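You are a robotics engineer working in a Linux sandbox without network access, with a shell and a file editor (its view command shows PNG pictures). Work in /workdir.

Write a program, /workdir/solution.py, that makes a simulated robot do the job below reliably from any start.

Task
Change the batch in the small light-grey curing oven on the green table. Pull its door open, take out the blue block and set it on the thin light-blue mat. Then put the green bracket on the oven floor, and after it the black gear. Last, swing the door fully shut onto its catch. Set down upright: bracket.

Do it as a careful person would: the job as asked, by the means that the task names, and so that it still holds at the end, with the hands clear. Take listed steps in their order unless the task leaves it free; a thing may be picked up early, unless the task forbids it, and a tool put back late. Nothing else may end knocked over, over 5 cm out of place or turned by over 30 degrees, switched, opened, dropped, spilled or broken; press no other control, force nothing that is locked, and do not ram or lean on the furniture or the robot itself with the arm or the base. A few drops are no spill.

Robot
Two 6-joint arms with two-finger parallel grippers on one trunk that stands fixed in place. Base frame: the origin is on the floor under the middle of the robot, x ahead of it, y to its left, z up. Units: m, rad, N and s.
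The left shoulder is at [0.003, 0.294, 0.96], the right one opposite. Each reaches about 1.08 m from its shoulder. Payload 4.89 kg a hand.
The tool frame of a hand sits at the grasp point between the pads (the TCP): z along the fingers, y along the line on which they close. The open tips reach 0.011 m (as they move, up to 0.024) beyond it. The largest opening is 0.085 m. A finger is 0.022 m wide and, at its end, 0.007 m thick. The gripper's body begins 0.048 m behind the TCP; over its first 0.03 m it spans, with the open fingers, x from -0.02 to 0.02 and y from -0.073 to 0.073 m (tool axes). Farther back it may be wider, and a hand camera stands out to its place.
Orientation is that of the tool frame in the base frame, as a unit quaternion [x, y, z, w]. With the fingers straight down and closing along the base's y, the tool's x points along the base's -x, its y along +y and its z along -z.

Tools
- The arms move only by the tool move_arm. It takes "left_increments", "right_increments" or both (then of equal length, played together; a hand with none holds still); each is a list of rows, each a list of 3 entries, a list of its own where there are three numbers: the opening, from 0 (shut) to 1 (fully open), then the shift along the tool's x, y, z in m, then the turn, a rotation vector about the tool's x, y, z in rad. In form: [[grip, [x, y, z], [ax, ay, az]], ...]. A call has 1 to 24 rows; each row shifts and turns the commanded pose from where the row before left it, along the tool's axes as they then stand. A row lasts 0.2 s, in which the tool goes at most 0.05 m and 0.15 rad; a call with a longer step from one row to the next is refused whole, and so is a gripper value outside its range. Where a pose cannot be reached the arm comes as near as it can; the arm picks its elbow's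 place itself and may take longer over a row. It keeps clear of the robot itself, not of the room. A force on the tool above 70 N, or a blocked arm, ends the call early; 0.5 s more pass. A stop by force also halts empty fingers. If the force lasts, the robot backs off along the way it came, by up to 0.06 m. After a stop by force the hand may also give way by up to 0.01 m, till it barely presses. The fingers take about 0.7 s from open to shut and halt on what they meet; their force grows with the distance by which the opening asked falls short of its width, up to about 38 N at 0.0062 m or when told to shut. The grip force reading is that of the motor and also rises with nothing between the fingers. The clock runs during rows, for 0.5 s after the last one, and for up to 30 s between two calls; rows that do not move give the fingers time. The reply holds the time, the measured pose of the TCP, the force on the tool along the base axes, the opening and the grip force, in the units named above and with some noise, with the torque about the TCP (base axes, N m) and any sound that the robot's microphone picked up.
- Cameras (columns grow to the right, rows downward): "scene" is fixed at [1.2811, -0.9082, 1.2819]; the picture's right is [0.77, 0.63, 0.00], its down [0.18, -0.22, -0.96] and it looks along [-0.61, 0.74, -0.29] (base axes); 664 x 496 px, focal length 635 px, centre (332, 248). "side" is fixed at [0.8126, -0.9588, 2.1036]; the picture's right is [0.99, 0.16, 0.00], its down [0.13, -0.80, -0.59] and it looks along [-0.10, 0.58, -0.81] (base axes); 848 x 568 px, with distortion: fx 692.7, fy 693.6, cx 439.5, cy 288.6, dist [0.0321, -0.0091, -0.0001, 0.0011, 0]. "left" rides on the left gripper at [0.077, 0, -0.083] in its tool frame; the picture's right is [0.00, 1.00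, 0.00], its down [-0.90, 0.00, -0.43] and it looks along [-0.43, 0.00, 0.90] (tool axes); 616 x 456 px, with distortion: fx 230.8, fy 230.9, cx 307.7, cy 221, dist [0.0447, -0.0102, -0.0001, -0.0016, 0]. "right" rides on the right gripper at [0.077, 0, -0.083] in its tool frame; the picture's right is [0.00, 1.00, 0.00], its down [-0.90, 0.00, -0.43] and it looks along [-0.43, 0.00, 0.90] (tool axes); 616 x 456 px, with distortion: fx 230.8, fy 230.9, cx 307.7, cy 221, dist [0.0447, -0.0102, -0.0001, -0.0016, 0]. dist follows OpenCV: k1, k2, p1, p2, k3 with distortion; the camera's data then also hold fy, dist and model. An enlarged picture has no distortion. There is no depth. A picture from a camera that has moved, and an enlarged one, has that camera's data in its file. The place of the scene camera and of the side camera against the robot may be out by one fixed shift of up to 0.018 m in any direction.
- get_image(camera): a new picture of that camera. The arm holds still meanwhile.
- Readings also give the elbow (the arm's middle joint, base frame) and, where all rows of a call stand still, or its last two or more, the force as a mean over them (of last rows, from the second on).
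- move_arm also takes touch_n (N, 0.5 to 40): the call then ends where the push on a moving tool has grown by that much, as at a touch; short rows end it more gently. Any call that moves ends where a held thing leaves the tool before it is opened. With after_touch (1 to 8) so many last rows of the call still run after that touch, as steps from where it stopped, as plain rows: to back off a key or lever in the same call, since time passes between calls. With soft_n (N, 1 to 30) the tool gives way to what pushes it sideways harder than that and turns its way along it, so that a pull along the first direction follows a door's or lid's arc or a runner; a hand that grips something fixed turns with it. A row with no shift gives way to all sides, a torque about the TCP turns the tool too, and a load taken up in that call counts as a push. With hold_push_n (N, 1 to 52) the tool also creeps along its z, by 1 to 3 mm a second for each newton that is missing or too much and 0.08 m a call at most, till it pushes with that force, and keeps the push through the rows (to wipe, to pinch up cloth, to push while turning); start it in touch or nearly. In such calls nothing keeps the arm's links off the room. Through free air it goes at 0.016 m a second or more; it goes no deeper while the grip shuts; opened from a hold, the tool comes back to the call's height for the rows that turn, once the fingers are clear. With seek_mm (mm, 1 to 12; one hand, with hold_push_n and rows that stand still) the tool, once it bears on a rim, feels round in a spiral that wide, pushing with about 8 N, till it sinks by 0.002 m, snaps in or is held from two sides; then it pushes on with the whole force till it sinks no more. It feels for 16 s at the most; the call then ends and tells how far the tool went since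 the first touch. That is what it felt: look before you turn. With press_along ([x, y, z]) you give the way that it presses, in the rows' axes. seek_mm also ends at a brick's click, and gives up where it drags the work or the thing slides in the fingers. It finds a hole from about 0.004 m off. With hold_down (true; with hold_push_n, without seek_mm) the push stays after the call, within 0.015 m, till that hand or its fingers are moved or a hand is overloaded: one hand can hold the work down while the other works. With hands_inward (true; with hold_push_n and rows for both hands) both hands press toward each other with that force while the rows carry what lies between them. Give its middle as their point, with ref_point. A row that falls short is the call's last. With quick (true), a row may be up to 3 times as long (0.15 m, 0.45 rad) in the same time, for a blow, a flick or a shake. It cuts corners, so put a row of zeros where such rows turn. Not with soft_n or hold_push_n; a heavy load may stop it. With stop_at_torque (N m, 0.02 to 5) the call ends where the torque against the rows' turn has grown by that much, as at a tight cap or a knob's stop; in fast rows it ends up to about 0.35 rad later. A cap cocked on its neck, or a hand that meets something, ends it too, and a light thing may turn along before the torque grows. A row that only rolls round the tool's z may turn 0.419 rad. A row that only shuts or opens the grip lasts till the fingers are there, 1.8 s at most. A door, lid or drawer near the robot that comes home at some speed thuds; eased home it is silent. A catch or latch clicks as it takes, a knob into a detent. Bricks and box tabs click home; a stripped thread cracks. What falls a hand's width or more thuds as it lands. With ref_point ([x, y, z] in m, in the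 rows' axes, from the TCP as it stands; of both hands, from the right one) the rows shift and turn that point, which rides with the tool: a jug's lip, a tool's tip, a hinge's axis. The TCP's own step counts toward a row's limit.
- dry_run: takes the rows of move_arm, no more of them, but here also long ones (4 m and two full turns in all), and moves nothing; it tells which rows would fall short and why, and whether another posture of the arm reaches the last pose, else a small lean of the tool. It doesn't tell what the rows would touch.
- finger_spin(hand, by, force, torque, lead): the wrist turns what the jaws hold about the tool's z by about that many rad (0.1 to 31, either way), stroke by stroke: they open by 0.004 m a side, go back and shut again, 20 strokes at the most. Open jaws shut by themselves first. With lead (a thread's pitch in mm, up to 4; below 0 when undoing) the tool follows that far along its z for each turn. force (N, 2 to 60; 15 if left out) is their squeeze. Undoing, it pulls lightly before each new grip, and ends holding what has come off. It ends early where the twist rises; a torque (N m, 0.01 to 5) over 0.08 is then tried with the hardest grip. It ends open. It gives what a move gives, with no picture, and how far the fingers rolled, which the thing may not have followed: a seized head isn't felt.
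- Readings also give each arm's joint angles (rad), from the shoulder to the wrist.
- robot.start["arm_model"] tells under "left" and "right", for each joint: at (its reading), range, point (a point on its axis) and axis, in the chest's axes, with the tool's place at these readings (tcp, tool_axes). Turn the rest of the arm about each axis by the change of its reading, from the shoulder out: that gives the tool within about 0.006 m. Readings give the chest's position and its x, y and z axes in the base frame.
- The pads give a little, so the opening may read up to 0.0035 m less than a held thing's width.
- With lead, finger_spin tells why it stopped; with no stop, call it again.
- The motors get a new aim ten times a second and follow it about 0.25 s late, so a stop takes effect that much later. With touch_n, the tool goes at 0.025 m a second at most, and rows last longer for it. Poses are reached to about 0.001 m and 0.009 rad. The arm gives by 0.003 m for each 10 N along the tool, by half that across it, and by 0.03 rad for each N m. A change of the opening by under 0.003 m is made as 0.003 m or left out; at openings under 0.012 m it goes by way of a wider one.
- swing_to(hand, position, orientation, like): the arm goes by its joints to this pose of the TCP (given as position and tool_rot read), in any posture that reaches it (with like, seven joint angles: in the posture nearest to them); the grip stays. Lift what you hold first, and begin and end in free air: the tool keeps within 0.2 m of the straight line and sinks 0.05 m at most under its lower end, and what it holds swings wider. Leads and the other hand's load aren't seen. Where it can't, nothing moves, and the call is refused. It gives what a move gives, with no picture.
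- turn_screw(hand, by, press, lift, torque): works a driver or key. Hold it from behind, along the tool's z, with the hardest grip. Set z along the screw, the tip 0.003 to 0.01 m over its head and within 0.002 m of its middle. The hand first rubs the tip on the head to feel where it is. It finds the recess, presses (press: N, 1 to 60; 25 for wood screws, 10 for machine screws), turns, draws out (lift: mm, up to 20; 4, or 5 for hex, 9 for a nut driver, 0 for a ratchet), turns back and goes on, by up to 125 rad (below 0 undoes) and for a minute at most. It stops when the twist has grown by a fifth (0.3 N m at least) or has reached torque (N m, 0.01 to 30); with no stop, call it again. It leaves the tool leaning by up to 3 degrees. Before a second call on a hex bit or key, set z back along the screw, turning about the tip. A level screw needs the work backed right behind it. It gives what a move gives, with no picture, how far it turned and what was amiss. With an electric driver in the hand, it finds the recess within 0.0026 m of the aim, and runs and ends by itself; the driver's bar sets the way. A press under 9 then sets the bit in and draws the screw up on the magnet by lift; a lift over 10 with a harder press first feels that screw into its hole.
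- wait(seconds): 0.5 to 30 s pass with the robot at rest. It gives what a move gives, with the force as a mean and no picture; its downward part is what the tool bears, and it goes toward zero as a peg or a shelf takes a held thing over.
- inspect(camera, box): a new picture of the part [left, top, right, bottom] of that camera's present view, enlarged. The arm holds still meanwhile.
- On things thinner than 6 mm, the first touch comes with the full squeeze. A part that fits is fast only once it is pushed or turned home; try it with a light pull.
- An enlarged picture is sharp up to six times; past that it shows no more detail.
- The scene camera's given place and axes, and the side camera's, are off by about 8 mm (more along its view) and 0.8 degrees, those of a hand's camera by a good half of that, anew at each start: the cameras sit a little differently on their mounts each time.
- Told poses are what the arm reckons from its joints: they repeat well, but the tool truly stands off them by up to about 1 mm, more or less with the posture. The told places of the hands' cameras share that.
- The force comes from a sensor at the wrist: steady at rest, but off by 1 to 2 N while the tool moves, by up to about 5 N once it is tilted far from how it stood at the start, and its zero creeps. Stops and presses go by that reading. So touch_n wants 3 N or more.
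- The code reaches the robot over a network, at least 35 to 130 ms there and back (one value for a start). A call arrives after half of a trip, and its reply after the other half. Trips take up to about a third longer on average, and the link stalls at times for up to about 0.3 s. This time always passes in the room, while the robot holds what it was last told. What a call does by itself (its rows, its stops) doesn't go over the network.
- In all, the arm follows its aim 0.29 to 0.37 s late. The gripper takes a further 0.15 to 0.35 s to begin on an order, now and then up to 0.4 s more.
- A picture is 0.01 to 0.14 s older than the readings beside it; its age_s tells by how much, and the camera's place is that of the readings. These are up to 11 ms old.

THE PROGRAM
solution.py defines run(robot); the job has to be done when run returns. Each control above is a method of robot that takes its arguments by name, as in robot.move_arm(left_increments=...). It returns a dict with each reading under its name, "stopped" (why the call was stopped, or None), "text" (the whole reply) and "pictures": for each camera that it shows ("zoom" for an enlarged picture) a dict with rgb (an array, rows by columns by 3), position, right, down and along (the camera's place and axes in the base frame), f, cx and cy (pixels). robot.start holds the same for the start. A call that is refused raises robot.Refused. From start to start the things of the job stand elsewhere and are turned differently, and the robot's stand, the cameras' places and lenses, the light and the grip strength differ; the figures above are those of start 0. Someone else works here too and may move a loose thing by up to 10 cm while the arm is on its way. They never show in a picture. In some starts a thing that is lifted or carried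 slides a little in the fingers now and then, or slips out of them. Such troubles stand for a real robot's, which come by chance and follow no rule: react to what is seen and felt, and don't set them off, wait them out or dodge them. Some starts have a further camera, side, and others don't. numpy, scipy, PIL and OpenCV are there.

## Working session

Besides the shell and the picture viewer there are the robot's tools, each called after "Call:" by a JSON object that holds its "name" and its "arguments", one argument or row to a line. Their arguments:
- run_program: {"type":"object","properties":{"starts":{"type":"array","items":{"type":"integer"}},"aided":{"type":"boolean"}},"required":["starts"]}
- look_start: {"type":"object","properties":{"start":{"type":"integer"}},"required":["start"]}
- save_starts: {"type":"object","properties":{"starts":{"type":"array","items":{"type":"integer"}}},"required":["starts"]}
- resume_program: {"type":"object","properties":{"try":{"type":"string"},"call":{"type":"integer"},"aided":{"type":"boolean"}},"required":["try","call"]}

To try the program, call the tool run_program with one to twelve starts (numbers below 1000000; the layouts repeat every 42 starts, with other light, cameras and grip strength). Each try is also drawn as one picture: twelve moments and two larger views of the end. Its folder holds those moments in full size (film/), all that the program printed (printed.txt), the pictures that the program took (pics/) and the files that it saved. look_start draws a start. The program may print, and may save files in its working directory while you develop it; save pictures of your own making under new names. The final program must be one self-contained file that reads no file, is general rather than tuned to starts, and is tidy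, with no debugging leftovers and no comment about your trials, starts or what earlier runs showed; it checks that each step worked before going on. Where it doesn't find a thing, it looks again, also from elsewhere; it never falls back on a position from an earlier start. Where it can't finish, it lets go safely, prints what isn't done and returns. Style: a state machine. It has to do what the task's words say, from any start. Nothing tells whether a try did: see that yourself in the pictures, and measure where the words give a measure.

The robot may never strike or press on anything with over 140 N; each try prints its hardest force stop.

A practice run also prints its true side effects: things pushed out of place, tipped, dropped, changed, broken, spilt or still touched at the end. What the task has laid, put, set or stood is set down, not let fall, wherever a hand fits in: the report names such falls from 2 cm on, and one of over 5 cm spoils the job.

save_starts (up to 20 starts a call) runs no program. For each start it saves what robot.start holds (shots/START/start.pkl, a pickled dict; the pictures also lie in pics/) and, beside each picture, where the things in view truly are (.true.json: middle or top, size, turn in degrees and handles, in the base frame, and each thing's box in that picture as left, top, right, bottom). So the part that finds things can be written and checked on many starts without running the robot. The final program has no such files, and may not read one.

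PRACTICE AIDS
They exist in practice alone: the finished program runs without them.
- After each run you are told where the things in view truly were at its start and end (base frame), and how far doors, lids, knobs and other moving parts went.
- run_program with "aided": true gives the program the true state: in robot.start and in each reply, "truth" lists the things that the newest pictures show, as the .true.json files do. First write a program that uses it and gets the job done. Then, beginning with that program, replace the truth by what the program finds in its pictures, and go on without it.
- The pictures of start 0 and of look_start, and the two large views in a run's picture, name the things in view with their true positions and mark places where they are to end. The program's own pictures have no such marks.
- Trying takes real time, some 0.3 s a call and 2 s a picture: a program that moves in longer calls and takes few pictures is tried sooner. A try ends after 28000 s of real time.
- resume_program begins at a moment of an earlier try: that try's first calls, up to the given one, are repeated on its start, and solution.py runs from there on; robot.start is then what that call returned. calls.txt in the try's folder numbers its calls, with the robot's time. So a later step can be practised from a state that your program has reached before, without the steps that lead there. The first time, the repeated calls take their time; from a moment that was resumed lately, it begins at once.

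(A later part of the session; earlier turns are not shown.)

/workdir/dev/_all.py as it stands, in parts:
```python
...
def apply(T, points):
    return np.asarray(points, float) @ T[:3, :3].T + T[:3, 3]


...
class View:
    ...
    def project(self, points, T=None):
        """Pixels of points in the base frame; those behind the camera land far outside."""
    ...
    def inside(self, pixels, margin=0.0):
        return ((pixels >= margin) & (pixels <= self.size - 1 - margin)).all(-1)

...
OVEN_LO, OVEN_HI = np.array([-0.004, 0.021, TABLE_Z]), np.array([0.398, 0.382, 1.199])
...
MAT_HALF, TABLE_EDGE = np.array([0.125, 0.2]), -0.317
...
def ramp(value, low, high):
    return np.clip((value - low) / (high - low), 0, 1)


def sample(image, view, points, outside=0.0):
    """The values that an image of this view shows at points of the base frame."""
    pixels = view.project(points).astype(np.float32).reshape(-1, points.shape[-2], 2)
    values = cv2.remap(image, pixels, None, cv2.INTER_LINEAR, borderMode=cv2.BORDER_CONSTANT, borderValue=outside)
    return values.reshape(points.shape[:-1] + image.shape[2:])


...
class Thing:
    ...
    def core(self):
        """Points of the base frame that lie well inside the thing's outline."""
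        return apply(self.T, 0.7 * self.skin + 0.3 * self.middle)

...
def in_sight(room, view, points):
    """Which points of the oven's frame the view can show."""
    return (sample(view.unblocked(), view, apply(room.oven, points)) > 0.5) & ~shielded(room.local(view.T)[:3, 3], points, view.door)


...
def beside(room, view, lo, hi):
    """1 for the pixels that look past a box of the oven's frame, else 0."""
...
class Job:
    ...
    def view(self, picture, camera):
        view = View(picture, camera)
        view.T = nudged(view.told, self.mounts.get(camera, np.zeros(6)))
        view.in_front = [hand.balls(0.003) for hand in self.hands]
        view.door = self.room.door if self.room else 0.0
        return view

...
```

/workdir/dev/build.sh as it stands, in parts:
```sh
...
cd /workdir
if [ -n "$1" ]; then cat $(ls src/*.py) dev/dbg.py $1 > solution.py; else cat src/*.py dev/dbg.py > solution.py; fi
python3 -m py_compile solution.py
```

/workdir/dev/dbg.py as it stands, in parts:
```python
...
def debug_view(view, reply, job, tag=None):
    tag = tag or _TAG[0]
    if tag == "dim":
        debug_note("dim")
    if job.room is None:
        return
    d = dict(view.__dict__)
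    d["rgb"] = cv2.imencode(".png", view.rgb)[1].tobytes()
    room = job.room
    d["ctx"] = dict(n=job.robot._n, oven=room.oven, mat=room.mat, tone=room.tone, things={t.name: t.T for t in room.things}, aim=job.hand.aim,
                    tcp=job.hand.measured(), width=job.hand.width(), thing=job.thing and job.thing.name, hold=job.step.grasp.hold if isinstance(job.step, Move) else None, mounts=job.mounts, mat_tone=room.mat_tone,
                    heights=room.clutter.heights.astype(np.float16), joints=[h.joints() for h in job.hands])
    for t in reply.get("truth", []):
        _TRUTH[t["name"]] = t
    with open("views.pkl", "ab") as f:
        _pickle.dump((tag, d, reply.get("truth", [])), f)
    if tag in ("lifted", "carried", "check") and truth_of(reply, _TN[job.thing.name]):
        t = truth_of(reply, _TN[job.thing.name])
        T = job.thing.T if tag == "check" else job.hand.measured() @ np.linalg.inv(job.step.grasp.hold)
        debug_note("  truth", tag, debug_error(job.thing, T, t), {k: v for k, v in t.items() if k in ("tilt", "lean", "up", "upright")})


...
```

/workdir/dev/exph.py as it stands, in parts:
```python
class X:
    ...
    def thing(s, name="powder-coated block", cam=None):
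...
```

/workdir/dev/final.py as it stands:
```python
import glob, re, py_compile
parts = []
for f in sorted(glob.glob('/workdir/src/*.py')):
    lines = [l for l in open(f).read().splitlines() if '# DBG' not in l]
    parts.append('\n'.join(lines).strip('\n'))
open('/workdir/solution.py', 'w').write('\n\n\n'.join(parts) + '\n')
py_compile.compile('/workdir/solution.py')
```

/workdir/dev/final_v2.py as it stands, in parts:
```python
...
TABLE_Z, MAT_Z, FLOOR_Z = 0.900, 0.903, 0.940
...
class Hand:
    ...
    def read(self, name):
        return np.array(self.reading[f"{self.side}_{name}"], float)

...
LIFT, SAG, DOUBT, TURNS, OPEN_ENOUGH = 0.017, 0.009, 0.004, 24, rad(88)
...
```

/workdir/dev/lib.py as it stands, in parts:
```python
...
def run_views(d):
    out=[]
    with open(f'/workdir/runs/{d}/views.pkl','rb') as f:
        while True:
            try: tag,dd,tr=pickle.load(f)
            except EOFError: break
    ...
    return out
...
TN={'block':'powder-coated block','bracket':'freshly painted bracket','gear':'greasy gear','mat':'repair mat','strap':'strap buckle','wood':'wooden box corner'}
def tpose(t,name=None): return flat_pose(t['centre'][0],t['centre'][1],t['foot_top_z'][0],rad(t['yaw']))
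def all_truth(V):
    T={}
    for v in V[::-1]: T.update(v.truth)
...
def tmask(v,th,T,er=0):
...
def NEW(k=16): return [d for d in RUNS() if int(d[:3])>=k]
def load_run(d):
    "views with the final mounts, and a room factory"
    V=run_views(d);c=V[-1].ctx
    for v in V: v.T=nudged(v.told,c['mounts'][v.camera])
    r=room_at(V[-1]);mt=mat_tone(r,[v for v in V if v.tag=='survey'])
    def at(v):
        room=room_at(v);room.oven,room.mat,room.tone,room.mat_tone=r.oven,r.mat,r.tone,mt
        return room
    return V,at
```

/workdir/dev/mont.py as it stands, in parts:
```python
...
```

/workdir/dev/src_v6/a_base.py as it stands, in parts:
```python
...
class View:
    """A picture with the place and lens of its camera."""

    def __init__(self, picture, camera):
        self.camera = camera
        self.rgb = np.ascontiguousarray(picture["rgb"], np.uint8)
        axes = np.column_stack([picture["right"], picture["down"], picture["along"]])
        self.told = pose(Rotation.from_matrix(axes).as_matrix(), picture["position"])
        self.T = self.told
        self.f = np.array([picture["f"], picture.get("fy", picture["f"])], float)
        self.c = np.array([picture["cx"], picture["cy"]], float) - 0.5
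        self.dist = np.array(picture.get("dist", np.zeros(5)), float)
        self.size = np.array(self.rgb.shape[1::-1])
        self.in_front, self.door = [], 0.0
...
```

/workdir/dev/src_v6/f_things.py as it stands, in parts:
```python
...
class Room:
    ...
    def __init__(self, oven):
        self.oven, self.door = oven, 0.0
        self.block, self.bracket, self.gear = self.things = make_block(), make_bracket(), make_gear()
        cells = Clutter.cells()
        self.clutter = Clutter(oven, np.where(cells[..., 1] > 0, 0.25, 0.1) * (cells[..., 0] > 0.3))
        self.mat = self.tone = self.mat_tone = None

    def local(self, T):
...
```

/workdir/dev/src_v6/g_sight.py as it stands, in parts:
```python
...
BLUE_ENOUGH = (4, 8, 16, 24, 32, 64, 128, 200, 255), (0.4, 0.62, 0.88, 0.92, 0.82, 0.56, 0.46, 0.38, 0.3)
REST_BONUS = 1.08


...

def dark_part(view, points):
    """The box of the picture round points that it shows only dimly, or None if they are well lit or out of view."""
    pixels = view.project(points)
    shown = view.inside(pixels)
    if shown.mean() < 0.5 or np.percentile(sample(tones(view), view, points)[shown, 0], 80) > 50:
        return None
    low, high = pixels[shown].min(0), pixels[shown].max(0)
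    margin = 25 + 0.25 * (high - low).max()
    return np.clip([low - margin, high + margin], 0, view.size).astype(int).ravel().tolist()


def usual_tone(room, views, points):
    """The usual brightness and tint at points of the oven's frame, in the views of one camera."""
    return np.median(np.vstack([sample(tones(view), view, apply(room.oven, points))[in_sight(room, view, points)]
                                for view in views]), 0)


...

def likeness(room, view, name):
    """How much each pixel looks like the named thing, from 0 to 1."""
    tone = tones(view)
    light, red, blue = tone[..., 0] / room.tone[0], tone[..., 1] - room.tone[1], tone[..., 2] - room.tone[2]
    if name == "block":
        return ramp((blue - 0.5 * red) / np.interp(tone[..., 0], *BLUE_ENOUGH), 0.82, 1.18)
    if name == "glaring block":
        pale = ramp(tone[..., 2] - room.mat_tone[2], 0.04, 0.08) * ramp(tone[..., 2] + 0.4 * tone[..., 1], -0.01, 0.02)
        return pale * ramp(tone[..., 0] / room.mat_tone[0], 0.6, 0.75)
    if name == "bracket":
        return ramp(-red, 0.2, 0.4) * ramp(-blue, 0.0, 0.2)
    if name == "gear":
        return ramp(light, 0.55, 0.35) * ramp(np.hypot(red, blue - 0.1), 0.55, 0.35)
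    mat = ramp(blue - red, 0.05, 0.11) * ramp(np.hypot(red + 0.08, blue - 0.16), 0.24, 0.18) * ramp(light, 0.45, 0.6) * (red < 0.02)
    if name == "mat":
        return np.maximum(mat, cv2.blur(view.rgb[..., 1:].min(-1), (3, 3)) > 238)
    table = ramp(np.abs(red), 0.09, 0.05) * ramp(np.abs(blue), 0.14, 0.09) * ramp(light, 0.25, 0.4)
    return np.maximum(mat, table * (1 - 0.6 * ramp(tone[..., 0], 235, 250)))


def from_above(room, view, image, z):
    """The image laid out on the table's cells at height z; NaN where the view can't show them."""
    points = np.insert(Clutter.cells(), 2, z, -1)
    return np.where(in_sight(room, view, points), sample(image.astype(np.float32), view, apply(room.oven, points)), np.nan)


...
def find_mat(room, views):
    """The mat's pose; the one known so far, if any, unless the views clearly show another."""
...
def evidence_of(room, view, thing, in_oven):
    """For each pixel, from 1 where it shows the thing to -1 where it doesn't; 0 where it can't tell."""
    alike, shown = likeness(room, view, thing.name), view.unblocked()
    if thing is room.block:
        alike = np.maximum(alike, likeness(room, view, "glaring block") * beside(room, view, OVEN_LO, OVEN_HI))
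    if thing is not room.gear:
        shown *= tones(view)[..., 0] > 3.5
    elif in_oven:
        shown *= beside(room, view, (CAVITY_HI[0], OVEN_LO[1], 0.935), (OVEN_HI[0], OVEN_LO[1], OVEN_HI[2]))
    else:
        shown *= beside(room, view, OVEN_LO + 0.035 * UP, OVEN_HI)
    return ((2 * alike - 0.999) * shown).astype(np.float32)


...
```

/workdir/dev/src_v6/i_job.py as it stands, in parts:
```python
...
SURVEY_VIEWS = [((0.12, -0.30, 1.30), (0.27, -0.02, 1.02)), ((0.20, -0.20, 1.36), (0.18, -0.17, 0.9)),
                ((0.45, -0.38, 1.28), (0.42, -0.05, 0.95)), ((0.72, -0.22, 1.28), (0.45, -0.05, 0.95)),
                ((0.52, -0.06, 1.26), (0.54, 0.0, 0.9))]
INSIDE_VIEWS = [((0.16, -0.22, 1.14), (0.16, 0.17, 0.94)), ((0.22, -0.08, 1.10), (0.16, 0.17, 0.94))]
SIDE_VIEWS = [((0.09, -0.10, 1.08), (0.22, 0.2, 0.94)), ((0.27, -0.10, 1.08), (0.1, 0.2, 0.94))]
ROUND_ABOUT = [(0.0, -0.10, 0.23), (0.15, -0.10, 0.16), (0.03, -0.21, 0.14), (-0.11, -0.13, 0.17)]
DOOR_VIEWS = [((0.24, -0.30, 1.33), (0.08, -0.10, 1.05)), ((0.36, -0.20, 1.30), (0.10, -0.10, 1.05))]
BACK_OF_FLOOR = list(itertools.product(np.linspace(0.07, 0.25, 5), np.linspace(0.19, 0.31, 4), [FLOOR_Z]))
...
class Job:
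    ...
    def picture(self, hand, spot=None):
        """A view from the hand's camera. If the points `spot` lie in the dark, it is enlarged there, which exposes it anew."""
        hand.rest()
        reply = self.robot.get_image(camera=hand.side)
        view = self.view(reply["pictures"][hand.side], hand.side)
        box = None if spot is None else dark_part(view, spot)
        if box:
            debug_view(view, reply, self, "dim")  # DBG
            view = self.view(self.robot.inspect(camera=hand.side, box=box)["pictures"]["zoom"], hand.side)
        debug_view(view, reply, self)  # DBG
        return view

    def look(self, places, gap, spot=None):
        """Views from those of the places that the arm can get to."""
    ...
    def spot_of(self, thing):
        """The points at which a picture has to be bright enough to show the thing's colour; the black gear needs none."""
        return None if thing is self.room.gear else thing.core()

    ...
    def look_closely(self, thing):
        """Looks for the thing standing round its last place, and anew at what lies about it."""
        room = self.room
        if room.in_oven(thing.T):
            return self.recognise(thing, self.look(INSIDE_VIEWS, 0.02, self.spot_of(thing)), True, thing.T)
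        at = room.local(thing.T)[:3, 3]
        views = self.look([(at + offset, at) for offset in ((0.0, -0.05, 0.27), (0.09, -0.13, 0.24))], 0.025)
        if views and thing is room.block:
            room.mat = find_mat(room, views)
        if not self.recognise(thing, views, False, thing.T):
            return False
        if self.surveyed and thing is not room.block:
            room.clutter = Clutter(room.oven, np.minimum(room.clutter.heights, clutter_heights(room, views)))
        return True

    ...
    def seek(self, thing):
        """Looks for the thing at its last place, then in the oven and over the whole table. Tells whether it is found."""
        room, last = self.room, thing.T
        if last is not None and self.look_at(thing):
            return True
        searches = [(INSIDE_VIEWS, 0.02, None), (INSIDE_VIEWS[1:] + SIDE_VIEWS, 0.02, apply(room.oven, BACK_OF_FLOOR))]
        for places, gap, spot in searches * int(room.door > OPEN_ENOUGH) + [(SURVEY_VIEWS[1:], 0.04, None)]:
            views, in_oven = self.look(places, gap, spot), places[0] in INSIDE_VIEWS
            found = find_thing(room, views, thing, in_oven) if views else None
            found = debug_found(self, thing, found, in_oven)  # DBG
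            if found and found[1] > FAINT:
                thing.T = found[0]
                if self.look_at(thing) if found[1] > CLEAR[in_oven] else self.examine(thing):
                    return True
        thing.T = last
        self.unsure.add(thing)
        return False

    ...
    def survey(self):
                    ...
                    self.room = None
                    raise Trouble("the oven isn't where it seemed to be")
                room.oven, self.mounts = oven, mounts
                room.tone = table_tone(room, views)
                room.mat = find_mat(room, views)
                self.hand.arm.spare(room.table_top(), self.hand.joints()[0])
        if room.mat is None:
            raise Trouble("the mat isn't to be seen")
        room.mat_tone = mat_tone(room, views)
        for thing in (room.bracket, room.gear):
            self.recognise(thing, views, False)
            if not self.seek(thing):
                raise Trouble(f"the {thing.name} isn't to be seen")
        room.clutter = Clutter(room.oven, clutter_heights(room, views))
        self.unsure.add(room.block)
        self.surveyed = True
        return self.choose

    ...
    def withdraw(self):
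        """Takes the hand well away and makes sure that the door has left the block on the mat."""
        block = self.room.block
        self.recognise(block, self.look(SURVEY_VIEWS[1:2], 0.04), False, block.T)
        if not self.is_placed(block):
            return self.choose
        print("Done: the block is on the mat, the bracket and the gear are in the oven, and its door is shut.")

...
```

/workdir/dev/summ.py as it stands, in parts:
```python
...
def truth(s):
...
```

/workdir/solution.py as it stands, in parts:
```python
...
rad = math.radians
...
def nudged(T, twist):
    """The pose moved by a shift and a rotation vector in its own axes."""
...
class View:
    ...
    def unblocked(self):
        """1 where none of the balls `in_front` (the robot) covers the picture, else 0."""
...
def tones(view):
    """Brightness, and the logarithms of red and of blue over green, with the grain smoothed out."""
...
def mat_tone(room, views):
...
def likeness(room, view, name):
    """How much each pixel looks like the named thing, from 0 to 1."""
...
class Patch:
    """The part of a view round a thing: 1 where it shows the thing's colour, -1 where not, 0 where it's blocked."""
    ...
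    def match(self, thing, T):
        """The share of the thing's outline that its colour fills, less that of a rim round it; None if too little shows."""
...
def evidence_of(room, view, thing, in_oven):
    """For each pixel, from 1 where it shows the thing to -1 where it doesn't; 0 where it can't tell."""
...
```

```bash
cd /workdir; python3 dev/final.py; md5sum solution.py; cat > dev/t55.py <<'E'
from lib import *
PAIRS=[('051_start286','050_start286'),('030_start3','052_start3'),('032_start14','053_start14'),('031_start21','054_start21'),('037_start36','055_start36')]
def data():
    for a,b in PAIRS:
        V,at=load_run(a);c=V[-1].ctx;room=at(V[-1]);room.door=rad(102)
        Z=run_views(b)
        for v in Z: v.T=nudged(v.told,c['mounts'][v.camera])
        yield b,room,Z,tpose(all_truth(Z)[TN['block']])
if __name__=='__main__':
  rows=[]
  for b,room,Z,T in data():
    print(b,room.tone.round(2),room.mat_tone.round(2))
    ims=[]
    for v in Z:
        room.block.T=T
        m=tmask(v,room.block,T,3);rim=tmask(v,room.block,T,-25 if v.tag=='zoom' else -10)&~tmask(v,room.block,T,-6 if v.tag=='zoom' else -3)
        t=tones(v)
        e=evidence_of(room,v,room.block,False)
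        a=likeness(room,v,'block');g=likeness(room,v,'glaring block')
        p2=Patch(v,((2*a-.999)*v.unblocked()).astype(np.float32),T[:3,3]).match(room.block,T)
        print('  ',v.tag,'block',np.median(t[m],0).astype(float).round(2),'rim',np.median(t[rim],0).astype(float).round(2),'G',np.percentile(v.rgb[m][:,1],[20,50,80]),'both %.2f plain %.2f'%(Patch(v,e,T[:3,3]).match(room.block,T),p2))
        if v.tag=='zoom':
            ims.append(np.vstack([cv2.resize(v.rgb[:,:,::-1],(200,140)),cv2.resize((np.dstack([a,g,a])*255).astype(np.uint8),(200,140))]))
    rows.append(np.hstack(ims))
  cv2.imwrite('/workdir/dev/m1.png',np.vstack(rows))
E
cd dev; python3 t55.py
```

```text
012271911a9a602ae7df42b8edb5e391  solution.py
050_start286 [ 2.1612e+02 -5.0000e-02 -8.0000e-02] [255.62  -0.     0.  ]
   close block [ 2.5566e+02 -1.2000e-01  0.0000e+00] rim [ 2.5565e+02 -1.6000e-01  0.0000e+00] G [252. 255. 255.] both -0.01 plain 0.00
   zoom block [ 2.5543e+02 -2.2000e-01  2.3000e-01] rim [ 2.3302e+02 -2.7000e-01  1.5000e-01] G [192. 203. 212.] both 0.19 plain 0.40
   close block [ 2.5554e+02 -1.4000e-01  0.0000e+00] rim [ 2.5564e+02 -5.0000e-02  0.0000e+00] G [240. 254. 255.] both 0.27 plain 0.24
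   zoom block [ 2.5529e+02 -2.2000e-01  2.5000e-01] rim [ 2.5112e+02 -2.3000e-01  1.1000e-01] G [165. 197. 208.] both 0.26 plain 0.93
   close block [ 2.5534e+02 -2.1000e-01  1.9000e-01] rim [ 2.5484e+02 -2.5000e-01  9.0000e-02] G [171. 211. 253.] both 0.23 plain 0.27
   zoom block [235.09  -0.25   0.4 ] rim [ 2.0845e+02 -2.9000e-01  1.7000e-01] G [124. 156. 198.] both 0.25 plain 0.46
   close block [ 2.5514e+02 -1.9000e-01  3.0000e-02] rim [ 2.5567e+02 -3.0000e-02  0.0000e+00] G [119. 248. 255.] both 0.41 plain 0.39
   zoom block [ 2.5511e+02 -2.5000e-01  2.6000e-01] rim [ 2.5547e+02 -2.2000e-01  1.0000e-02] G [ 85. 196. 214.] both 0.85 plain 0.81
   close block [ 2.5525e+02 -1.8000e-01  8.0000e-02] rim [ 2.5552e+02 -1.1000e-01  0.0000e+00] G [156. 236. 249.] both 0.31 plain 0.24
   zoom block [ 2.5524e+02 -2.4000e-01  2.7000e-01] rim [ 2.5493e+02 -2.5000e-01  1.2000e-01] G [ 91. 194. 212.] both 0.60 plain 0.57
   close block [ 2.5489e+02 -2.2000e-01  2.9000e-01] rim [ 2.5503e+02 -2.3000e-01  6.0000e-02] G [159. 190. 217.] both 0.61 plain 0.59
   zoom block [224.1   -0.25   0.43] rim [ 2.1967e+02 -2.9000e-01  1.7000e-01] G [118. 145. 174.] both 0.47 plain 0.57
052_start3 [ 1.9108e+02 -7.0000e-02 -1.1000e-01] [ 2.5564e+02 -1.3000e-01  2.0000e-02]
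   close block [ 2.5562e+02 -1.6000e-01  1.4000e-01] rim [ 2.4613e+02 -1.7000e-01  6.0000e-02] G [215. 221. 226.] both 1.00 plain 0.45
   zoom block [233.27  -0.24   0.24] rim [ 2.1076e+02 -2.7000e-01  1.0000e-01] G [173. 182. 190.] both 1.00 plain 0.99
   close block [ 2.555e+02 -1.600e-01  1.400e-01] rim [ 2.5351e+02 -1.6000e-01  6.0000e-02] G [213. 221. 227.] both 1.00 plain 0.49
   zoom block [235.24  -0.24   0.24] rim [ 2.2056e+02 -2.5000e-01  9.0000e-02] G [169. 184. 193.] both 0.99 plain 0.99
   close block [ 2.3466e+02 -1.6000e-01  1.6000e-01] rim [ 2.247e+02 -1.700e-01  6.000e-02] G [193. 199. 204.] both 1.00 plain 0.21
   zoom block [ 2.556e+02 -2.400e-01  2.200e-01] rim [ 2.4073e+02 -2.6000e-01  9.0000e-02] G [193. 205. 215.] both 1.00 plain 0.97
   close block [ 2.5054e+02 -1.6000e-01  1.6000e-01] rim [ 2.4883e+02 -1.5000e-01  6.0000e-02] G [155.8 212.  219. ] both 0.99 plain 0.64
   zoom block [226.04  -0.25   0.25] rim [ 2.1978e+02 -2.4000e-01  8.0000e-02] G [ 97. 175. 186.] both 1.00 plain 0.98
   close block [ 2.543e+02 -2.100e-01  2.000e-01] rim [ 2.458e+02 -1.900e-01  7.000e-02] G [115. 207. 216.] both 1.00 plain 0.93
   zoom block [236.05  -0.25   0.25] rim [ 2.2709e+02 -2.4000e-01  9.0000e-02] G [103. 182. 196.] both 0.99 plain 0.98
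   close block [ 2.5536e+02 -1.6000e-01  8.0000e-02] rim [ 2.5574e+02 -1.4000e-01  0.0000e+00] G [132. 234. 243.] both 0.55 plain 0.37
   zoom block [212.62  -0.25   0.26] rim [ 2.0682e+02 -2.4000e-01  8.0000e-02] G [ 80. 163. 176.] both 0.98 plain 0.97
053_start14 [ 1.903e+02 -2.000e-02 -1.200e-01] [ 2.4471e+02 -1.0000e-01  3.0000e-02]
   close block [ 2.5533e+02 -1.0000e-01  1.3000e-01] rim [ 2.4452e+02 -1.2000e-01  5.0000e-02] G [217. 224. 229.] both 0.89 plain 0.34
   zoom block [ 2.1742e+02 -1.8000e-01  2.3000e-01] rim [ 1.9489e+02 -2.1000e-01  9.0000e-02] G [162. 171. 179.] both 0.80 plain 0.98
   close block [ 2.5044e+02 -1.2000e-01  1.6000e-01] rim [ 2.4115e+02 -1.2000e-01  5.0000e-02] G [203. 213. 222.] both 0.96 plain 0.72
   zoom block [ 2.1418e+02 -1.8000e-01  2.3000e-01] rim [ 1.9643e+02 -2.0000e-01  8.0000e-02] G [153. 169. 180.] both 0.93 plain 0.98
   close block [ 2.3425e+02 -1.2000e-01  1.6000e-01] rim [ 2.2299e+02 -1.3000e-01  5.0000e-02] G [190. 198. 206.] both 0.98 plain 0.53
   zoom block [ 2.1732e+02 -1.8000e-01  2.3000e-01] rim [ 2.0015e+02 -1.9000e-01  8.0000e-02] G [160. 172. 182.] both 0.84 plain 0.98
   close block [ 2.4351e+02 -1.1000e-01  1.5000e-01] rim [ 2.3825e+02 -1.1000e-01  5.0000e-02] G [199. 209. 218.] both 0.90 plain 0.46
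   zoom block [ 2.1964e+02 -1.8000e-01  2.3000e-01] rim [ 2.0821e+02 -1.9000e-01  7.0000e-02] G [154. 173. 185.] both 0.93 plain 0.98
   close block [ 2.5144e+02 -1.4000e-01  1.9000e-01] rim [ 2.4393e+02 -1.4000e-01  6.0000e-02] G [101. 207. 221.] both 0.98 plain 0.85
   zoom block [ 2.093e+02 -1.900e-01  2.500e-01] rim [ 2.0227e+02 -1.9000e-01  7.0000e-02] G [ 77. 162. 179.] both 0.92 plain 0.99
   close block [ 2.4811e+02 -1.4000e-01  1.8000e-01] rim [ 2.5403e+02 -1.1000e-01  4.0000e-02] G [105.6 206.  224. ] both 0.83 plain 0.73
   zoom block [191.76  -0.2    0.28] rim [ 1.9627e+02 -1.7000e-01  7.0000e-02] G [ 60. 144. 164.] both 0.97 plain 0.97
054_start21 [ 1.768e+02 -3.000e-02 -9.000e-02] [ 2.3086e+02 -1.0000e-01  2.0000e-02]
   close block [ 2.0981e+02 -1.5000e-01  1.9000e-01] rim [ 1.8086e+02 -2.1000e-01  9.0000e-02] G [163.8 172.  179. ] both 0.73 plain 0.26
   zoom block [ 2.2442e+02 -1.8000e-01  2.2000e-01] rim [ 1.8792e+02 -2.3000e-01  1.1000e-01] G [169. 179. 190.] both 0.50 plain 0.99
   close block [ 2.1086e+02 -1.3000e-01  1.7000e-01] rim [ 2.0317e+02 -1.3000e-01  6.0000e-02] G [170. 176. 181.] both 0.96 plain 0.19
   zoom block [ 2.0984e+02 -1.7000e-01  2.2000e-01] rim [ 1.9772e+02 -1.7000e-01  8.0000e-02] G [159. 168. 175.] both 0.82 plain 0.81
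   close block [ 2.1774e+02 -1.7000e-01  2.1000e-01] rim [ 1.9232e+02 -2.0000e-01  8.0000e-02] G [152. 175. 188.] both 0.75 plain 0.80
   zoom block [ 1.9775e+02 -1.9000e-01  2.5000e-01] rim [ 1.7194e+02 -2.3000e-01  1.0000e-01] G [128. 153. 167.] both 0.77 plain 0.90
   close block [ 2.277e+02 -1.400e-01  1.700e-01] rim [ 2.2187e+02 -1.3000e-01  6.0000e-02] G [126. 191. 201.] both 0.94 plain 0.30
   zoom block [ 2.1922e+02 -1.5000e-01  1.9000e-01] rim [ 2.0967e+02 -1.5000e-01  7.0000e-02] G [117. 181. 192.] both 0.93 plain 0.37
   close block [ 2.0141e+02 -1.9000e-01  2.3000e-01] rim [ 1.9479e+02 -1.4000e-01  6.0000e-02] G [ 81. 161. 175.] both 0.92 plain 0.53
   zoom block [ 2.2761e+02 -1.7000e-01  2.0000e-01] rim [ 2.2265e+02 -1.3000e-01  6.0000e-02] G [104. 185. 203.] both 0.92 plain 0.62
   close block [ 2.0611e+02 -1.7000e-01  2.2000e-01] rim [ 2.2023e+02 -1.3000e-01  6.0000e-02] G [ 57. 164. 187.] both 0.97 plain 0.57
   zoom block [ 2.0495e+02 -1.9000e-01  2.3000e-01] rim [ 2.1302e+02 -1.6000e-01  7.0000e-02] G [ 51. 162. 184.] both 0.96 plain 0.70
055_start36 [ 1.8328e+02 -4.0000e-02 -1.2000e-01] [ 2.5496e+02 -1.0000e-01  0.0000e+00]
   close block [ 2.5511e+02 -1.3000e-01  1.3000e-01] rim [ 2.4652e+02 -1.5000e-01  6.0000e-02] G [218. 224. 231.] both 0.89 plain 0.49
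   zoom block [ 2.2587e+02 -2.2000e-01  2.8000e-01] rim [ 1.9486e+02 -2.6000e-01  1.1000e-01] G [161. 171. 179.] both 0.62 plain 1.00
   close block [ 2.5504e+02 -1.4000e-01  1.4000e-01] rim [ 2.5441e+02 -1.3000e-01  5.0000e-02] G [214. 222. 229.] both 0.91 plain 0.57
   zoom block [ 2.2053e+02 -2.2000e-01  2.8000e-01] rim [ 2.0622e+02 -2.4000e-01  1.0000e-01] G [155. 166. 176.] both 0.80 plain 1.00
   close block [ 2.5474e+02 -1.4000e-01  1.6000e-01] rim [ 2.4718e+02 -1.4000e-01  6.0000e-02] G [210. 218. 225.] both 0.94 plain 0.73
   zoom block [213.08  -0.22   0.28] rim [ 1.9573e+02 -2.5000e-01  1.0000e-01] G [148. 160. 170.] both 0.85 plain 1.00
   close block [ 2.5474e+02 -1.4000e-01  1.5000e-01] rim [ 2.5385e+02 -1.3000e-01  5.0000e-02] G [208. 219. 227.] both 0.90 plain 0.66
   zoom block [ 2.3098e+02 -2.2000e-01  2.8000e-01] rim [ 2.1962e+02 -2.3000e-01  9.0000e-02] G [157. 174. 185.] both 0.81 plain 0.99
   close block [ 2.5142e+02 -1.9000e-01  1.6000e-01] rim [ 2.5514e+02 -8.0000e-02  0.0000e+00] G [128. 220. 246.] both 0.57 plain 0.53
   zoom block [204.38  -0.28   0.35] rim [ 2.2368e+02 -2.3000e-01  9.0000e-02] G [ 81. 145. 182.] both 0.85 plain 0.98
   close block [ 2.4492e+02 -1.9000e-01  2.3000e-01] rim [ 2.501e+02 -1.600e-01  7.000e-02] G [ 70. 193. 226.] both 0.86 plain 0.73
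   zoom block [196.78  -0.25   0.37] rim [ 1.9666e+02 -2.8000e-01  1.2000e-01] G [ 42. 135. 166.] both 0.90 plain 0.98
```

View /workdir/dev/m1.png

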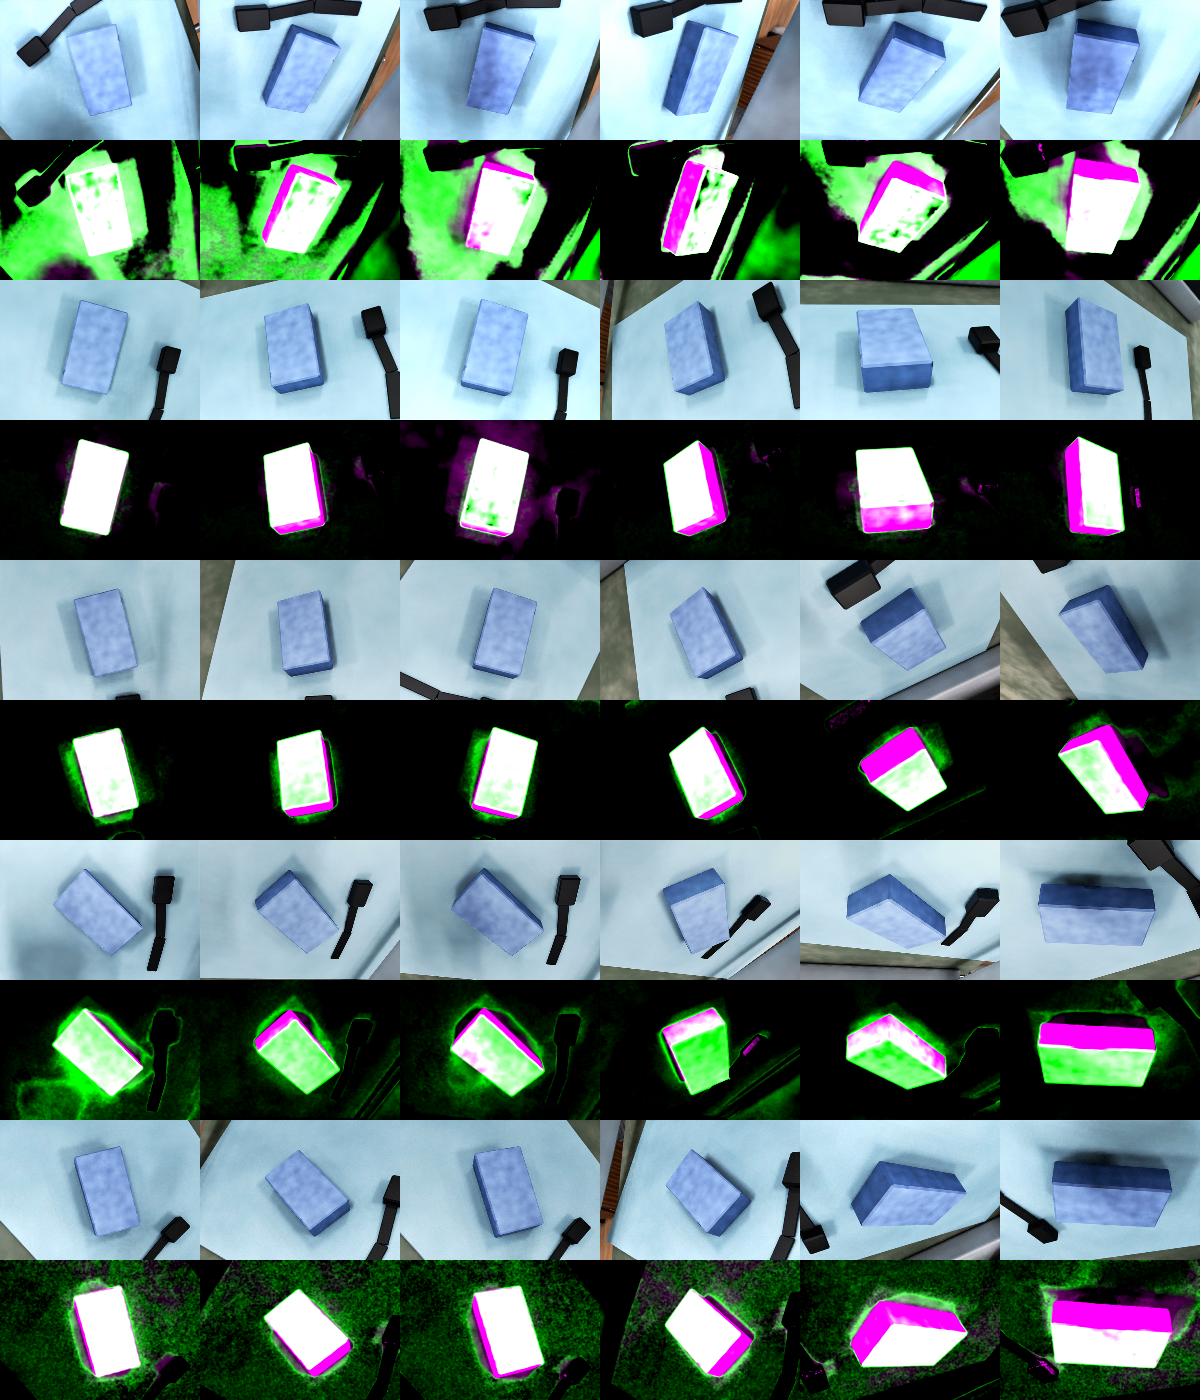

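```bash
cd /workdir; cat > dev/t57.py <<'E'
from lib import *
import lib, _all
np.set_printoptions(suppress=True)
from t55 import data
def mat_points(room): return apply(room.mat, np.array(list(itertools.product(*np.linspace(-0.9 * MAT_HALF, 0.9 * MAT_HALF, 41).T, [0.0]))))
def new_ev(room,view,lo=0.035,hi=0.075,k=0.4,pc=50,dflt=0.01):
    tone=tones(view);hue=tone[...,2]+k*tone[...,1]
    P=mat_points(room);ok=in_sight(room,view,apply(np.linalg.inv(room.oven),P))
    s=sample(np.dstack([tone[...,0],hue]),view,P)[ok]
    light=np.median(s[:,0]) if len(s) else room.tone[0]
    fit=s[(s[:,0]<250)&(s[:,0]>0.6*light)]
    h=np.percentile(fit[:,1],pc) if len(fit)>30 else dflt
    b=likeness(room,view,'block')
    g=ramp(hue-h,lo,hi)*np.maximum(b,ramp(tone[...,0]/light,0.6,0.75))
    w=beside(room,view,OVEN_LO,OVEN_HI)
    alike=w*g+(1-w)*b
    return ((2*alike-0.999)*view.unblocked()*(tone[...,0]>3.5)).astype(np.float32),h,len(fit)
def sets():
    for b,room,Z,T in data(): 
        for v in Z: yield b,room,v,T
    for d in NEW(20):
        if int(d[:3]) in (50,52,53,54,55): continue
        try: V,at=load_run(d)
        except Exception as e: continue
        for v in V:
            t=v.truth.get(TN['block'])
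            if t and t['foot_top_z'][0]<0.91 and t['tilt']<2 and v.tag in('close','round','search') and v.ctx['thing'] in('block','gear'):
                if v.inside(v.project(np.array(t['centre'])),30): yield d,at(v),v,tpose(t)
if __name__=='__main__':
  R=collections.defaultdict(list)
  for b,room,v,T in sets():
    e0=evidence_of(room,v,room.block,False);m0=Patch(v,e0,T[:3,3]).match(room.block,T)
    if m0 is None: continue
    ms=[m0]
    for kw in (dict(),dict(lo=.045,hi=.085),dict(k=.5),dict(k=.3),dict(pc=30)):
        e,h,n=new_ev(room,v,**kw);ms.append(Patch(v,e,T[:3,3]).match(room.block,T))
        if not kw: hh=(h,n)
    room.block.T=T
    br=np.percentile(sample(tones(v),v,room.block.core())[:,0],80)
    R[b,v.tag=='zoom',bool(br>250)].append(ms+[hh[0]])
  for k,r in R.items():
    r=np.array(r);print(k,len(r),'mean',r[:,:-1].mean(0).round(2),'min',r[:,:-1].min(0).round(2),'h %.3f..%.3f'%(r[:,-1].min(),r[:,-1].max()))
E
cd dev; timeout 560 python3 t57.py
```

```text
('050_start286', False, True) 6 mean [0.3  0.34 0.33 0.34 0.34 0.37] min [-0.01  0.    0.    0.    0.    0.  ] h 0.027..0.261
('050_start286', True, True) 6 mean [0.44 0.86 0.83 0.88 0.84 0.88] min [0.19 0.69 0.65 0.72 0.67 0.74] h 0.023..0.074
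('052_start3', False, True) 5 mean [0.91 0.79 0.74 0.8  0.78 0.82] min [0.55 0.32 0.31 0.32 0.32 0.38] h -0.007..0.047
('052_start3', True, False) 5 mean [0.99 0.99 0.98 0.98 0.99 0.99] min [0.98 0.98 0.97 0.97 0.98 0.98] h -0.012..-0.009
('052_start3', False, False) 1 mean [1.   0.98 0.95 0.98 0.99 1.  ] min [1.   0.98 0.95 0.98 0.99 1.  ] h -0.009..-0.009
('052_start3', True, True) 1 mean [1.   0.96 0.94 0.97 0.95 0.97] min [1.   0.96 0.94 0.97 0.95 0.97] h -0.010..-0.010
('053_start14', False, True) 4 mean [0.91 0.93 0.88 0.93 0.91 0.94] min [0.83 0.87 0.79 0.88 0.85 0.89] h -0.002..-0.000
('053_start14', True, False) 6 mean [0.9  0.99 0.99 0.99 0.99 0.99] min [0.8  0.98 0.98 0.98 0.98 0.98] h -0.002..-0.001
('053_start14', False, False) 2 mean [0.94 0.95 0.92 0.96 0.95 0.98] min [0.9  0.93 0.88 0.93 0.92 0.98] h -0.004..-0.003
('054_start21', False, False) 6 mean [0.88 0.98 0.97 0.98 0.99 0.99] min [0.73 0.97 0.94 0.97 0.97 0.98] h -0.000..0.004
('054_start21', True, False) 6 mean [0.82 0.99 0.98 0.98 0.99 0.99] min [0.5  0.98 0.97 0.98 0.98 0.98] h 0.003..0.006
('055_start36', False, True) 6 mean [0.84 0.74 0.67 0.75 0.74 0.79] min [0.57 0.34 0.32 0.33 0.36 0.5 ] h -0.002..0.186
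('055_start36', True, False) 6 mean [0.8  0.99 0.99 0.99 0.99 0.99] min [0.62 0.98 0.97 0.98 0.98 0.98] h -0.002..-0.000
('030_start1', False, False) 12 mean [0.93 0.93 0.93 0.93 0.93 0.93] min [0.92 0.92 0.92 0.92 0.92 0.92] h 0.021..0.025
('030_start1', False, True) 14 mean [0.9  0.89 0.89 0.89 0.89 0.89] min [0.54 0.37 0.34 0.38 0.36 0.38] h 0.015..0.023
('030_start2', False, False) 8 mean [0.99 0.99 0.98 0.99 0.99 0.99] min [0.98 0.98 0.97 0.97 0.98 0.98] h -0.012..-0.010
('030_start2', False, True) 7 mean [0.97 0.99 0.98 0.99 0.99 0.99] min [0.89 0.96 0.95 0.96 0.97 0.97] h -0.013..-0.006
('030_start3', False, True) 34 mean [0.9  0.76 0.7  0.78 0.74 0.78] min [0.21 0.   0.   0.   0.03 0.  ] h -0.017..0.010
('030_start3', False, False) 7 mean [0.99 0.98 0.96 0.98 0.98 0.98] min [0.98 0.96 0.9  0.96 0.95 0.97] h -0.019..-0.006
('031_start1', False, True) 15 mean [0.93 0.92 0.91 0.92 0.92 0.93] min [0.55 0.46 0.42 0.48 0.44 0.53] h 0.019..0.030
('031_start1', False, False) 21 mean [0.95 0.96 0.95 0.95 0.96 0.96] min [0.79 0.92 0.92 0.92 0.92 0.92] h 0.022..0.027
('031_start14', False, False) 22 mean [0.86 0.88 0.84 0.88 0.89 0.92] min [0.69 0.71 0.64 0.71 0.7  0.77] h -0.015..-0.001
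('031_start14', False, True) 24 mean [0.74 0.74 0.7  0.75 0.73 0.77] min [0.03 0.02 0.02 0.02 0.02 0.03] h -0.004..0.201
('031_start21', False, False) 14 mean [0.92 0.98 0.96 0.98 0.98 0.98] min [0.69 0.89 0.89 0.89 0.89 0.89] h -0.009..0.003
('031_start21', False, True) 2 mean [0.95 0.98 0.94 0.98 0.98 0.99] min [0.93 0.96 0.91 0.97 0.97 0.99] h -0.004..0.004
('031_start5', False, False) 25 mean [0.97 0.99 0.98 0.99 0.99 0.99] min [0.85 0.95 0.95 0.95 0.95 0.95] h 0.006..0.013
('031_start5', False, True) 9 mean [0.94 0.96 0.95 0.96 0.96 0.96] min [0.89 0.91 0.9  0.91 0.91 0.91] h 0.010..0.011
('032_start14', False, False) 11 mean [0.94 0.97 0.94 0.96 0.97 0.98] min [0.87 0.89 0.82 0.89 0.89 0.93] h -0.013..0.000
('032_start14', False, True) 9 mean [0.83 0.79 0.73 0.8  0.78 0.81] min [0.62 0.49 0.36 0.52 0.46 0.53] h -0.002..0.013
('032_start3', False, True) 10 mean [0.85 0.42 0.37 0.43 0.41 0.59] min [0.61 0.09 0.02 0.11 0.07 0.13] h -0.011..0.105
('032_start3', False, False) 1 mean [0.99 0.97 0.95 0.97 0.96 0.98] min [0.99 0.97 0.95 0.97 0.96 0.98] h -0.009..-0.009
('032_start4', False, False) 7 mean [0.98 0.97 0.96 0.97 0.97 0.97] min [0.96 0.96 0.94 0.95 0.96 0.96] h -0.019..-0.013
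('032_start4', False, True) 3 mean [0.99 0.98 0.97 0.97 0.98 0.98] min [0.98 0.97 0.96 0.97 0.97 0.97] h -0.018..-0.014
('037_start36', False, True) 6 mean [0.84 0.73 0.68 0.73 0.71 0.77] min [0.49 0.15 0.13 0.14 0.14 0.18] h 0.002..0.026
('037_start36', False, False) 2 mean [0.85 1.   0.99 0.99 1.   1.  ] min [0.79 0.99 0.99 0.99 0.99 0.99] h 0.001..0.004
('037_start38', False, False) 2 mean [0.99 1.   1.   1.   1.   1.  ] min [0.97 1.   0.99 1.   1.   1.  ] h -0.013..-0.012
('037_start38', False, True) 4 mean [0.95 0.88 0.83 0.88 0.88 0.95] min [0.88 0.68 0.59 0.68 0.68 0.88] h -0.013..0.049
('037_start7', False, True) 5 mean [0.97 0.97 0.94 0.97 0.96 0.97] min [0.9  0.89 0.81 0.91 0.86 0.92] h -0.002..0.004
('037_start7', False, False) 2 mean [1.   0.99 0.98 0.98 0.99 0.99] min [0.99 0.99 0.98 0.98 0.99 0.99] h 0.004..0.004
('051_start286', False, True) 13 mean [0.43 0.38 0.36 0.38 0.37 0.41] min [0.09 0.06 0.05 0.05 0.06 0.06] h 0.010..0.294
```

```bash
cd /workdir; python3 - <<'E'
import re
def sub(f,a,b,n=1):
    s=open(f).read(); assert s.count(a)==n,(f,a,s.count(a)); open(f,'w').write(s.replace(a,b))
g='src/g_sight.py'
sub(g,'REST_BONUS = 1.08\n','REST_BONUS, DIM, WASHED_OUT = 1.08, 50, 250\n')
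sub(g,'''def dark_part(view, points):
    """The box of the picture round points that it shows only dimly, or None if they are well lit or out of view."""
    pixels = view.project(points)
    shown = view.inside(pixels)
    if shown.mean() < 0.5 or np.percentile(sample(tones(view), view, points)[shown, 0], 80) > 50:
''','''def ill_lit_part(view, points):
    """The box of the picture round points that it shows dimly or washed out; None if they are well lit or out of view."""
    pixels = view.project(points)
    shown = view.inside(pixels)
    if shown.mean() < 0.5 or DIM < np.percentile(sample(tones(view), view, points)[shown, 0], 80) < WASHED_OUT:
''')
s=open(g).read()
a=s.index('def usual_tone');b=s.index('def likeness')
s=s[:a]+'''def tones_at(room, view, points):
    """The tones at those points of the oven's frame that the view shows."""
    return sample(tones(view), view, apply(room.oven, points))[in_sight(room, view, points)]


def table_tone(room, views):
    """The table's usual brightness and tint in the views of one camera."""
    points = np.array(list(itertools.product(np.arange(0.42, 0.8, 0.01), np.arange(-0.3, -0.1, 0.01), [TABLE_Z])))
    return np.median(np.vstack([tones_at(room, view, points) for view in views]), 0)


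'''+s[b:]
open(g,'w').write(s)
sub(g,'''    if name == "glaring block":
        pale = ramp(tone[..., 2] - room.mat_tone[2], 0.04, 0.08) * ramp(tone[..., 2] + 0.4 * tone[..., 1], -0.01, 0.02)
        return pale * ramp(tone[..., 0] / room.mat_tone[0], 0.6, 0.75)
''','')
sub(g,'''def from_above(''','''def block_in_the_open(room, view):
    """How much each pixel looks like the block outside the oven. It may glare there, but it stays more violet than the mat."""
    tone, mat = tones(view), tones_at(room, view, apply(room.local(room.mat), MAT_POINTS))
    usual = np.median(np.append(mat[:, 0], room.tone[0]))
    mat = mat[(mat[:, 0] > 0.6 * usual) & (mat[:, 0] < WASHED_OUT)]
    violet = tone @ VIOLET - (min(np.percentile(mat @ VIOLET, 30), 0.04) if len(mat) > 30 else 0.01)
    return ramp(violet, 0.035, 0.075) * np.maximum(likeness(room, view, "block"), ramp(tone[..., 0] / usual, 0.6, 0.75))


def from_above(''')
sub(g,'''        alike = np.maximum(alike, likeness(room, view, "glaring block") * beside(room, view, OVEN_LO, OVEN_HI))
''','''        alike = np.where(beside(room, view, OVEN_LO, OVEN_HI), block_in_the_open(room, view), alike)
''')
sub(g,'''REST_BONUS, DIM''','''VIOLET = np.array([0.0, 0.4, 1.0])
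MAT_POINTS = np.array(list(itertools.product(*np.linspace(-0.9 * MAT_HALF, 0.9 * MAT_HALF, 41).T, [0.0])))
REST_BONUS, DIM''')
sub('src/f_things.py','self.mat = self.tone = self.mat_tone = None','self.mat = self.tone = None')
sub('src/a_base.py','''    """A picture with the place and lens of its camera."""

    def __init__(self, picture, camera):
        self.camera = camera
''','''    """A picture with the place and lens of its camera. An enlarged one knows the `whole` view that it is a part of."""

    def __init__(self, picture, camera):
        self.camera, self.whole = camera, None
''')
j='src/i_job.py'
sub(j,'''        """A view from the hand's camera. If the points `spot` lie in the dark, it is enlarged there, which exposes it anew."""''',
'''        """A view from the hand's camera. If the points `spot` are ill lit, it is enlarged there, which exposes it anew."""''')
sub(j,'''        view = self.view(reply["pictures"][hand.side], hand.side)
        box = None if spot is None else dark_part(view, spot)
''','''        view = whole = self.view(reply["pictures"][hand.side], hand.side)
        box = None if spot is None else ill_lit_part(view, spot)
''')
sub(j,'''["pictures"]["zoom"], hand.side)
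''','''["pictures"]["zoom"], hand.side)
            view.whole = whole
''')
sub(j,'''has to be bright enough to show the thing's colour''','''has to be well lit to show the thing's colour''')
sub(j,'''        views = self.look([(at + offset, at) for offset in ((0.0, -0.05, 0.27), (0.09, -0.13, 0.24))], 0.025)
        if views and thing is room.block:
            room.mat = find_mat(room, views)
''','''        views = self.look([(at + offset, at) for offset in FROM_ABOVE], 0.025, thing.core() if thing is room.block else None)
        if views and thing is room.block:
            room.mat = find_mat(room, [view.whole or view for view in views])
''')
sub(j,'''ROUND_ABOUT =''','''FROM_ABOVE = [(0.0, -0.05, 0.27), (0.09, -0.13, 0.24)]
ROUND_ABOUT =''')
sub(j,'''        searches = [(INSIDE_VIEWS, 0.02, None), (INSIDE_VIEWS[1:] + SIDE_VIEWS, 0.02, apply(room.oven, BACK_OF_FLOOR))]
        for places, gap, spot in searches * int(room.door > OPEN_ENOUGH) + [(SURVEY_VIEWS[1:], 0.04, None)]:
''','''        middle = room.local(room.mat)[:3, 3]
        inside = [(INSIDE_VIEWS, 0.02, None), (INSIDE_VIEWS[1:] + SIDE_VIEWS, 0.02, apply(room.oven, BACK_OF_FLOOR))]
        outside = [(SURVEY_VIEWS[1:], 0.04, None),
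                   ([(middle + 1.3 * np.array(offset), middle) for offset in FROM_ABOVE], 0.04, apply(room.mat, 0.7 * MAT_POINTS))]
        for places, gap, spot in inside * int(room.door > OPEN_ENOUGH) + outside:
''')
sub(j,'''views, in_oven = self.look(places, gap, spot), places[0] in INSIDE_VIEWS''','''views, in_oven = self.look(places, gap, spot), gap < 0.03''')
sub(j,'''then in the oven and over the whole table. Tells''','''then in the oven, over the table and on the mat. Tells''')
sub(j,'''        room.mat_tone = mat_tone(room, views)
''','')
sub(j,'''self.look(SURVEY_VIEWS[1:2], 0.04), False, block.T)''','''self.look(SURVEY_VIEWS[1:2], 0.04, block.core()), False, block.T)''')
sub('dev/dbg.py',' mat_tone=room.mat_tone,','')
sub('dev/dbg.py','''    d = dict(view.__dict__)
''','''    d = dict(view.__dict__, whole=None)
''')
sub('dev/lib.py',";mt=mat_tone(r,[v for v in V if v.tag=='survey'])",";mt=None")
E
grep -n "def seek" -A22 src/i_job.py; grep -n "MAT_HALF =" src/*.py; grep -n "def ramp" -A4 src/*.py;  grep -n "def sample" -A10 src/*.py; awk 'length>132' src/*.py | grep -v DBG | wc -l; awk '{print length}' dev/final_v2.py | sort -n | tail -3
```

```text
125:    def seek(self, thing):
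126-        """Looks for the thing at its last place, then in the oven, over the table and on the mat. Tells whether it is found."""
127-        room, last = self.room, thing.T
128-        if last is not None and self.look_at(thing):
129-            return True
130-        middle = room.local(room.mat)[:3, 3]
131-        inside = [(INSIDE_VIEWS, 0.02, None), (INSIDE_VIEWS[1:] + SIDE_VIEWS, 0.02, apply(room.oven, BACK_OF_FLOOR))]
132-        outside = [(SURVEY_VIEWS[1:], 0.04, None),
133-                   ([(middle + 1.3 * np.array(offset), middle) for offset in FROM_ABOVE], 0.04, apply(room.mat, 0.7 * MAT_POINTS))]
134-        for places, gap, spot in inside * int(room.door > OPEN_ENOUGH) + outside:
135-            views, in_oven = self.look(places, gap, spot), gap < 0.03
136-            found = find_thing(room, views, thing, in_oven) if views else None
137-            found = debug_found(self, thing, found, in_oven)  # DBG
138-            if found and found[1] > FAINT:
139-                thing.T = found[0]
140-                if self.look_at(thing) if found[1] > CLEAR[in_oven] else self.examine(thing):
141-                    return True
142-        thing.T = last
143-        self.unsure.add(thing)
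144-        return False
145-
146-    def still_there(self):
147-        """Whether the hand's camera shows the thing where it is expected; less strictly if it was doubted there in vain."""
src/e_oven.py:5:def ramp(value, low, high):
src/e_oven.py-6-    return np.clip((value - low) / (high - low), 0, 1)
src/e_oven.py-7-
src/e_oven.py-8-
src/e_oven.py-9-def sample(image, view, points, outside=0.0):
src/e_oven.py:9:def sample(image, view, points, outside=0.0):
src/e_oven.py-10-    """The values that an image of this view shows at points of the base frame."""
src/e_oven.py-11-    pixels = view.project(points).astype(np.float32).reshape(-1, points.shape[-2], 2)
src/e_oven.py-12-    values = cv2.remap(image, pixels, None, cv2.INTER_LINEAR, borderMode=cv2.BORDER_CONSTANT, borderValue=outside)
src/e_oven.py-13-    return values.reshape(points.shape[:-1] + image.shape[2:])
src/e_oven.py-14-
src/e_oven.py-15-
src/e_oven.py-16-def oven_patches():
src/e_oven.py-17-    """Spots on and round the shut oven: place, outward direction, kind of colour and weight."""
src/e_oven.py-18-    front, right, left = (0, -1, 0), (1, 0, 0), (-1, 0, 0)
src/e_oven.py-19-    spots = []
7
138
138
139
```

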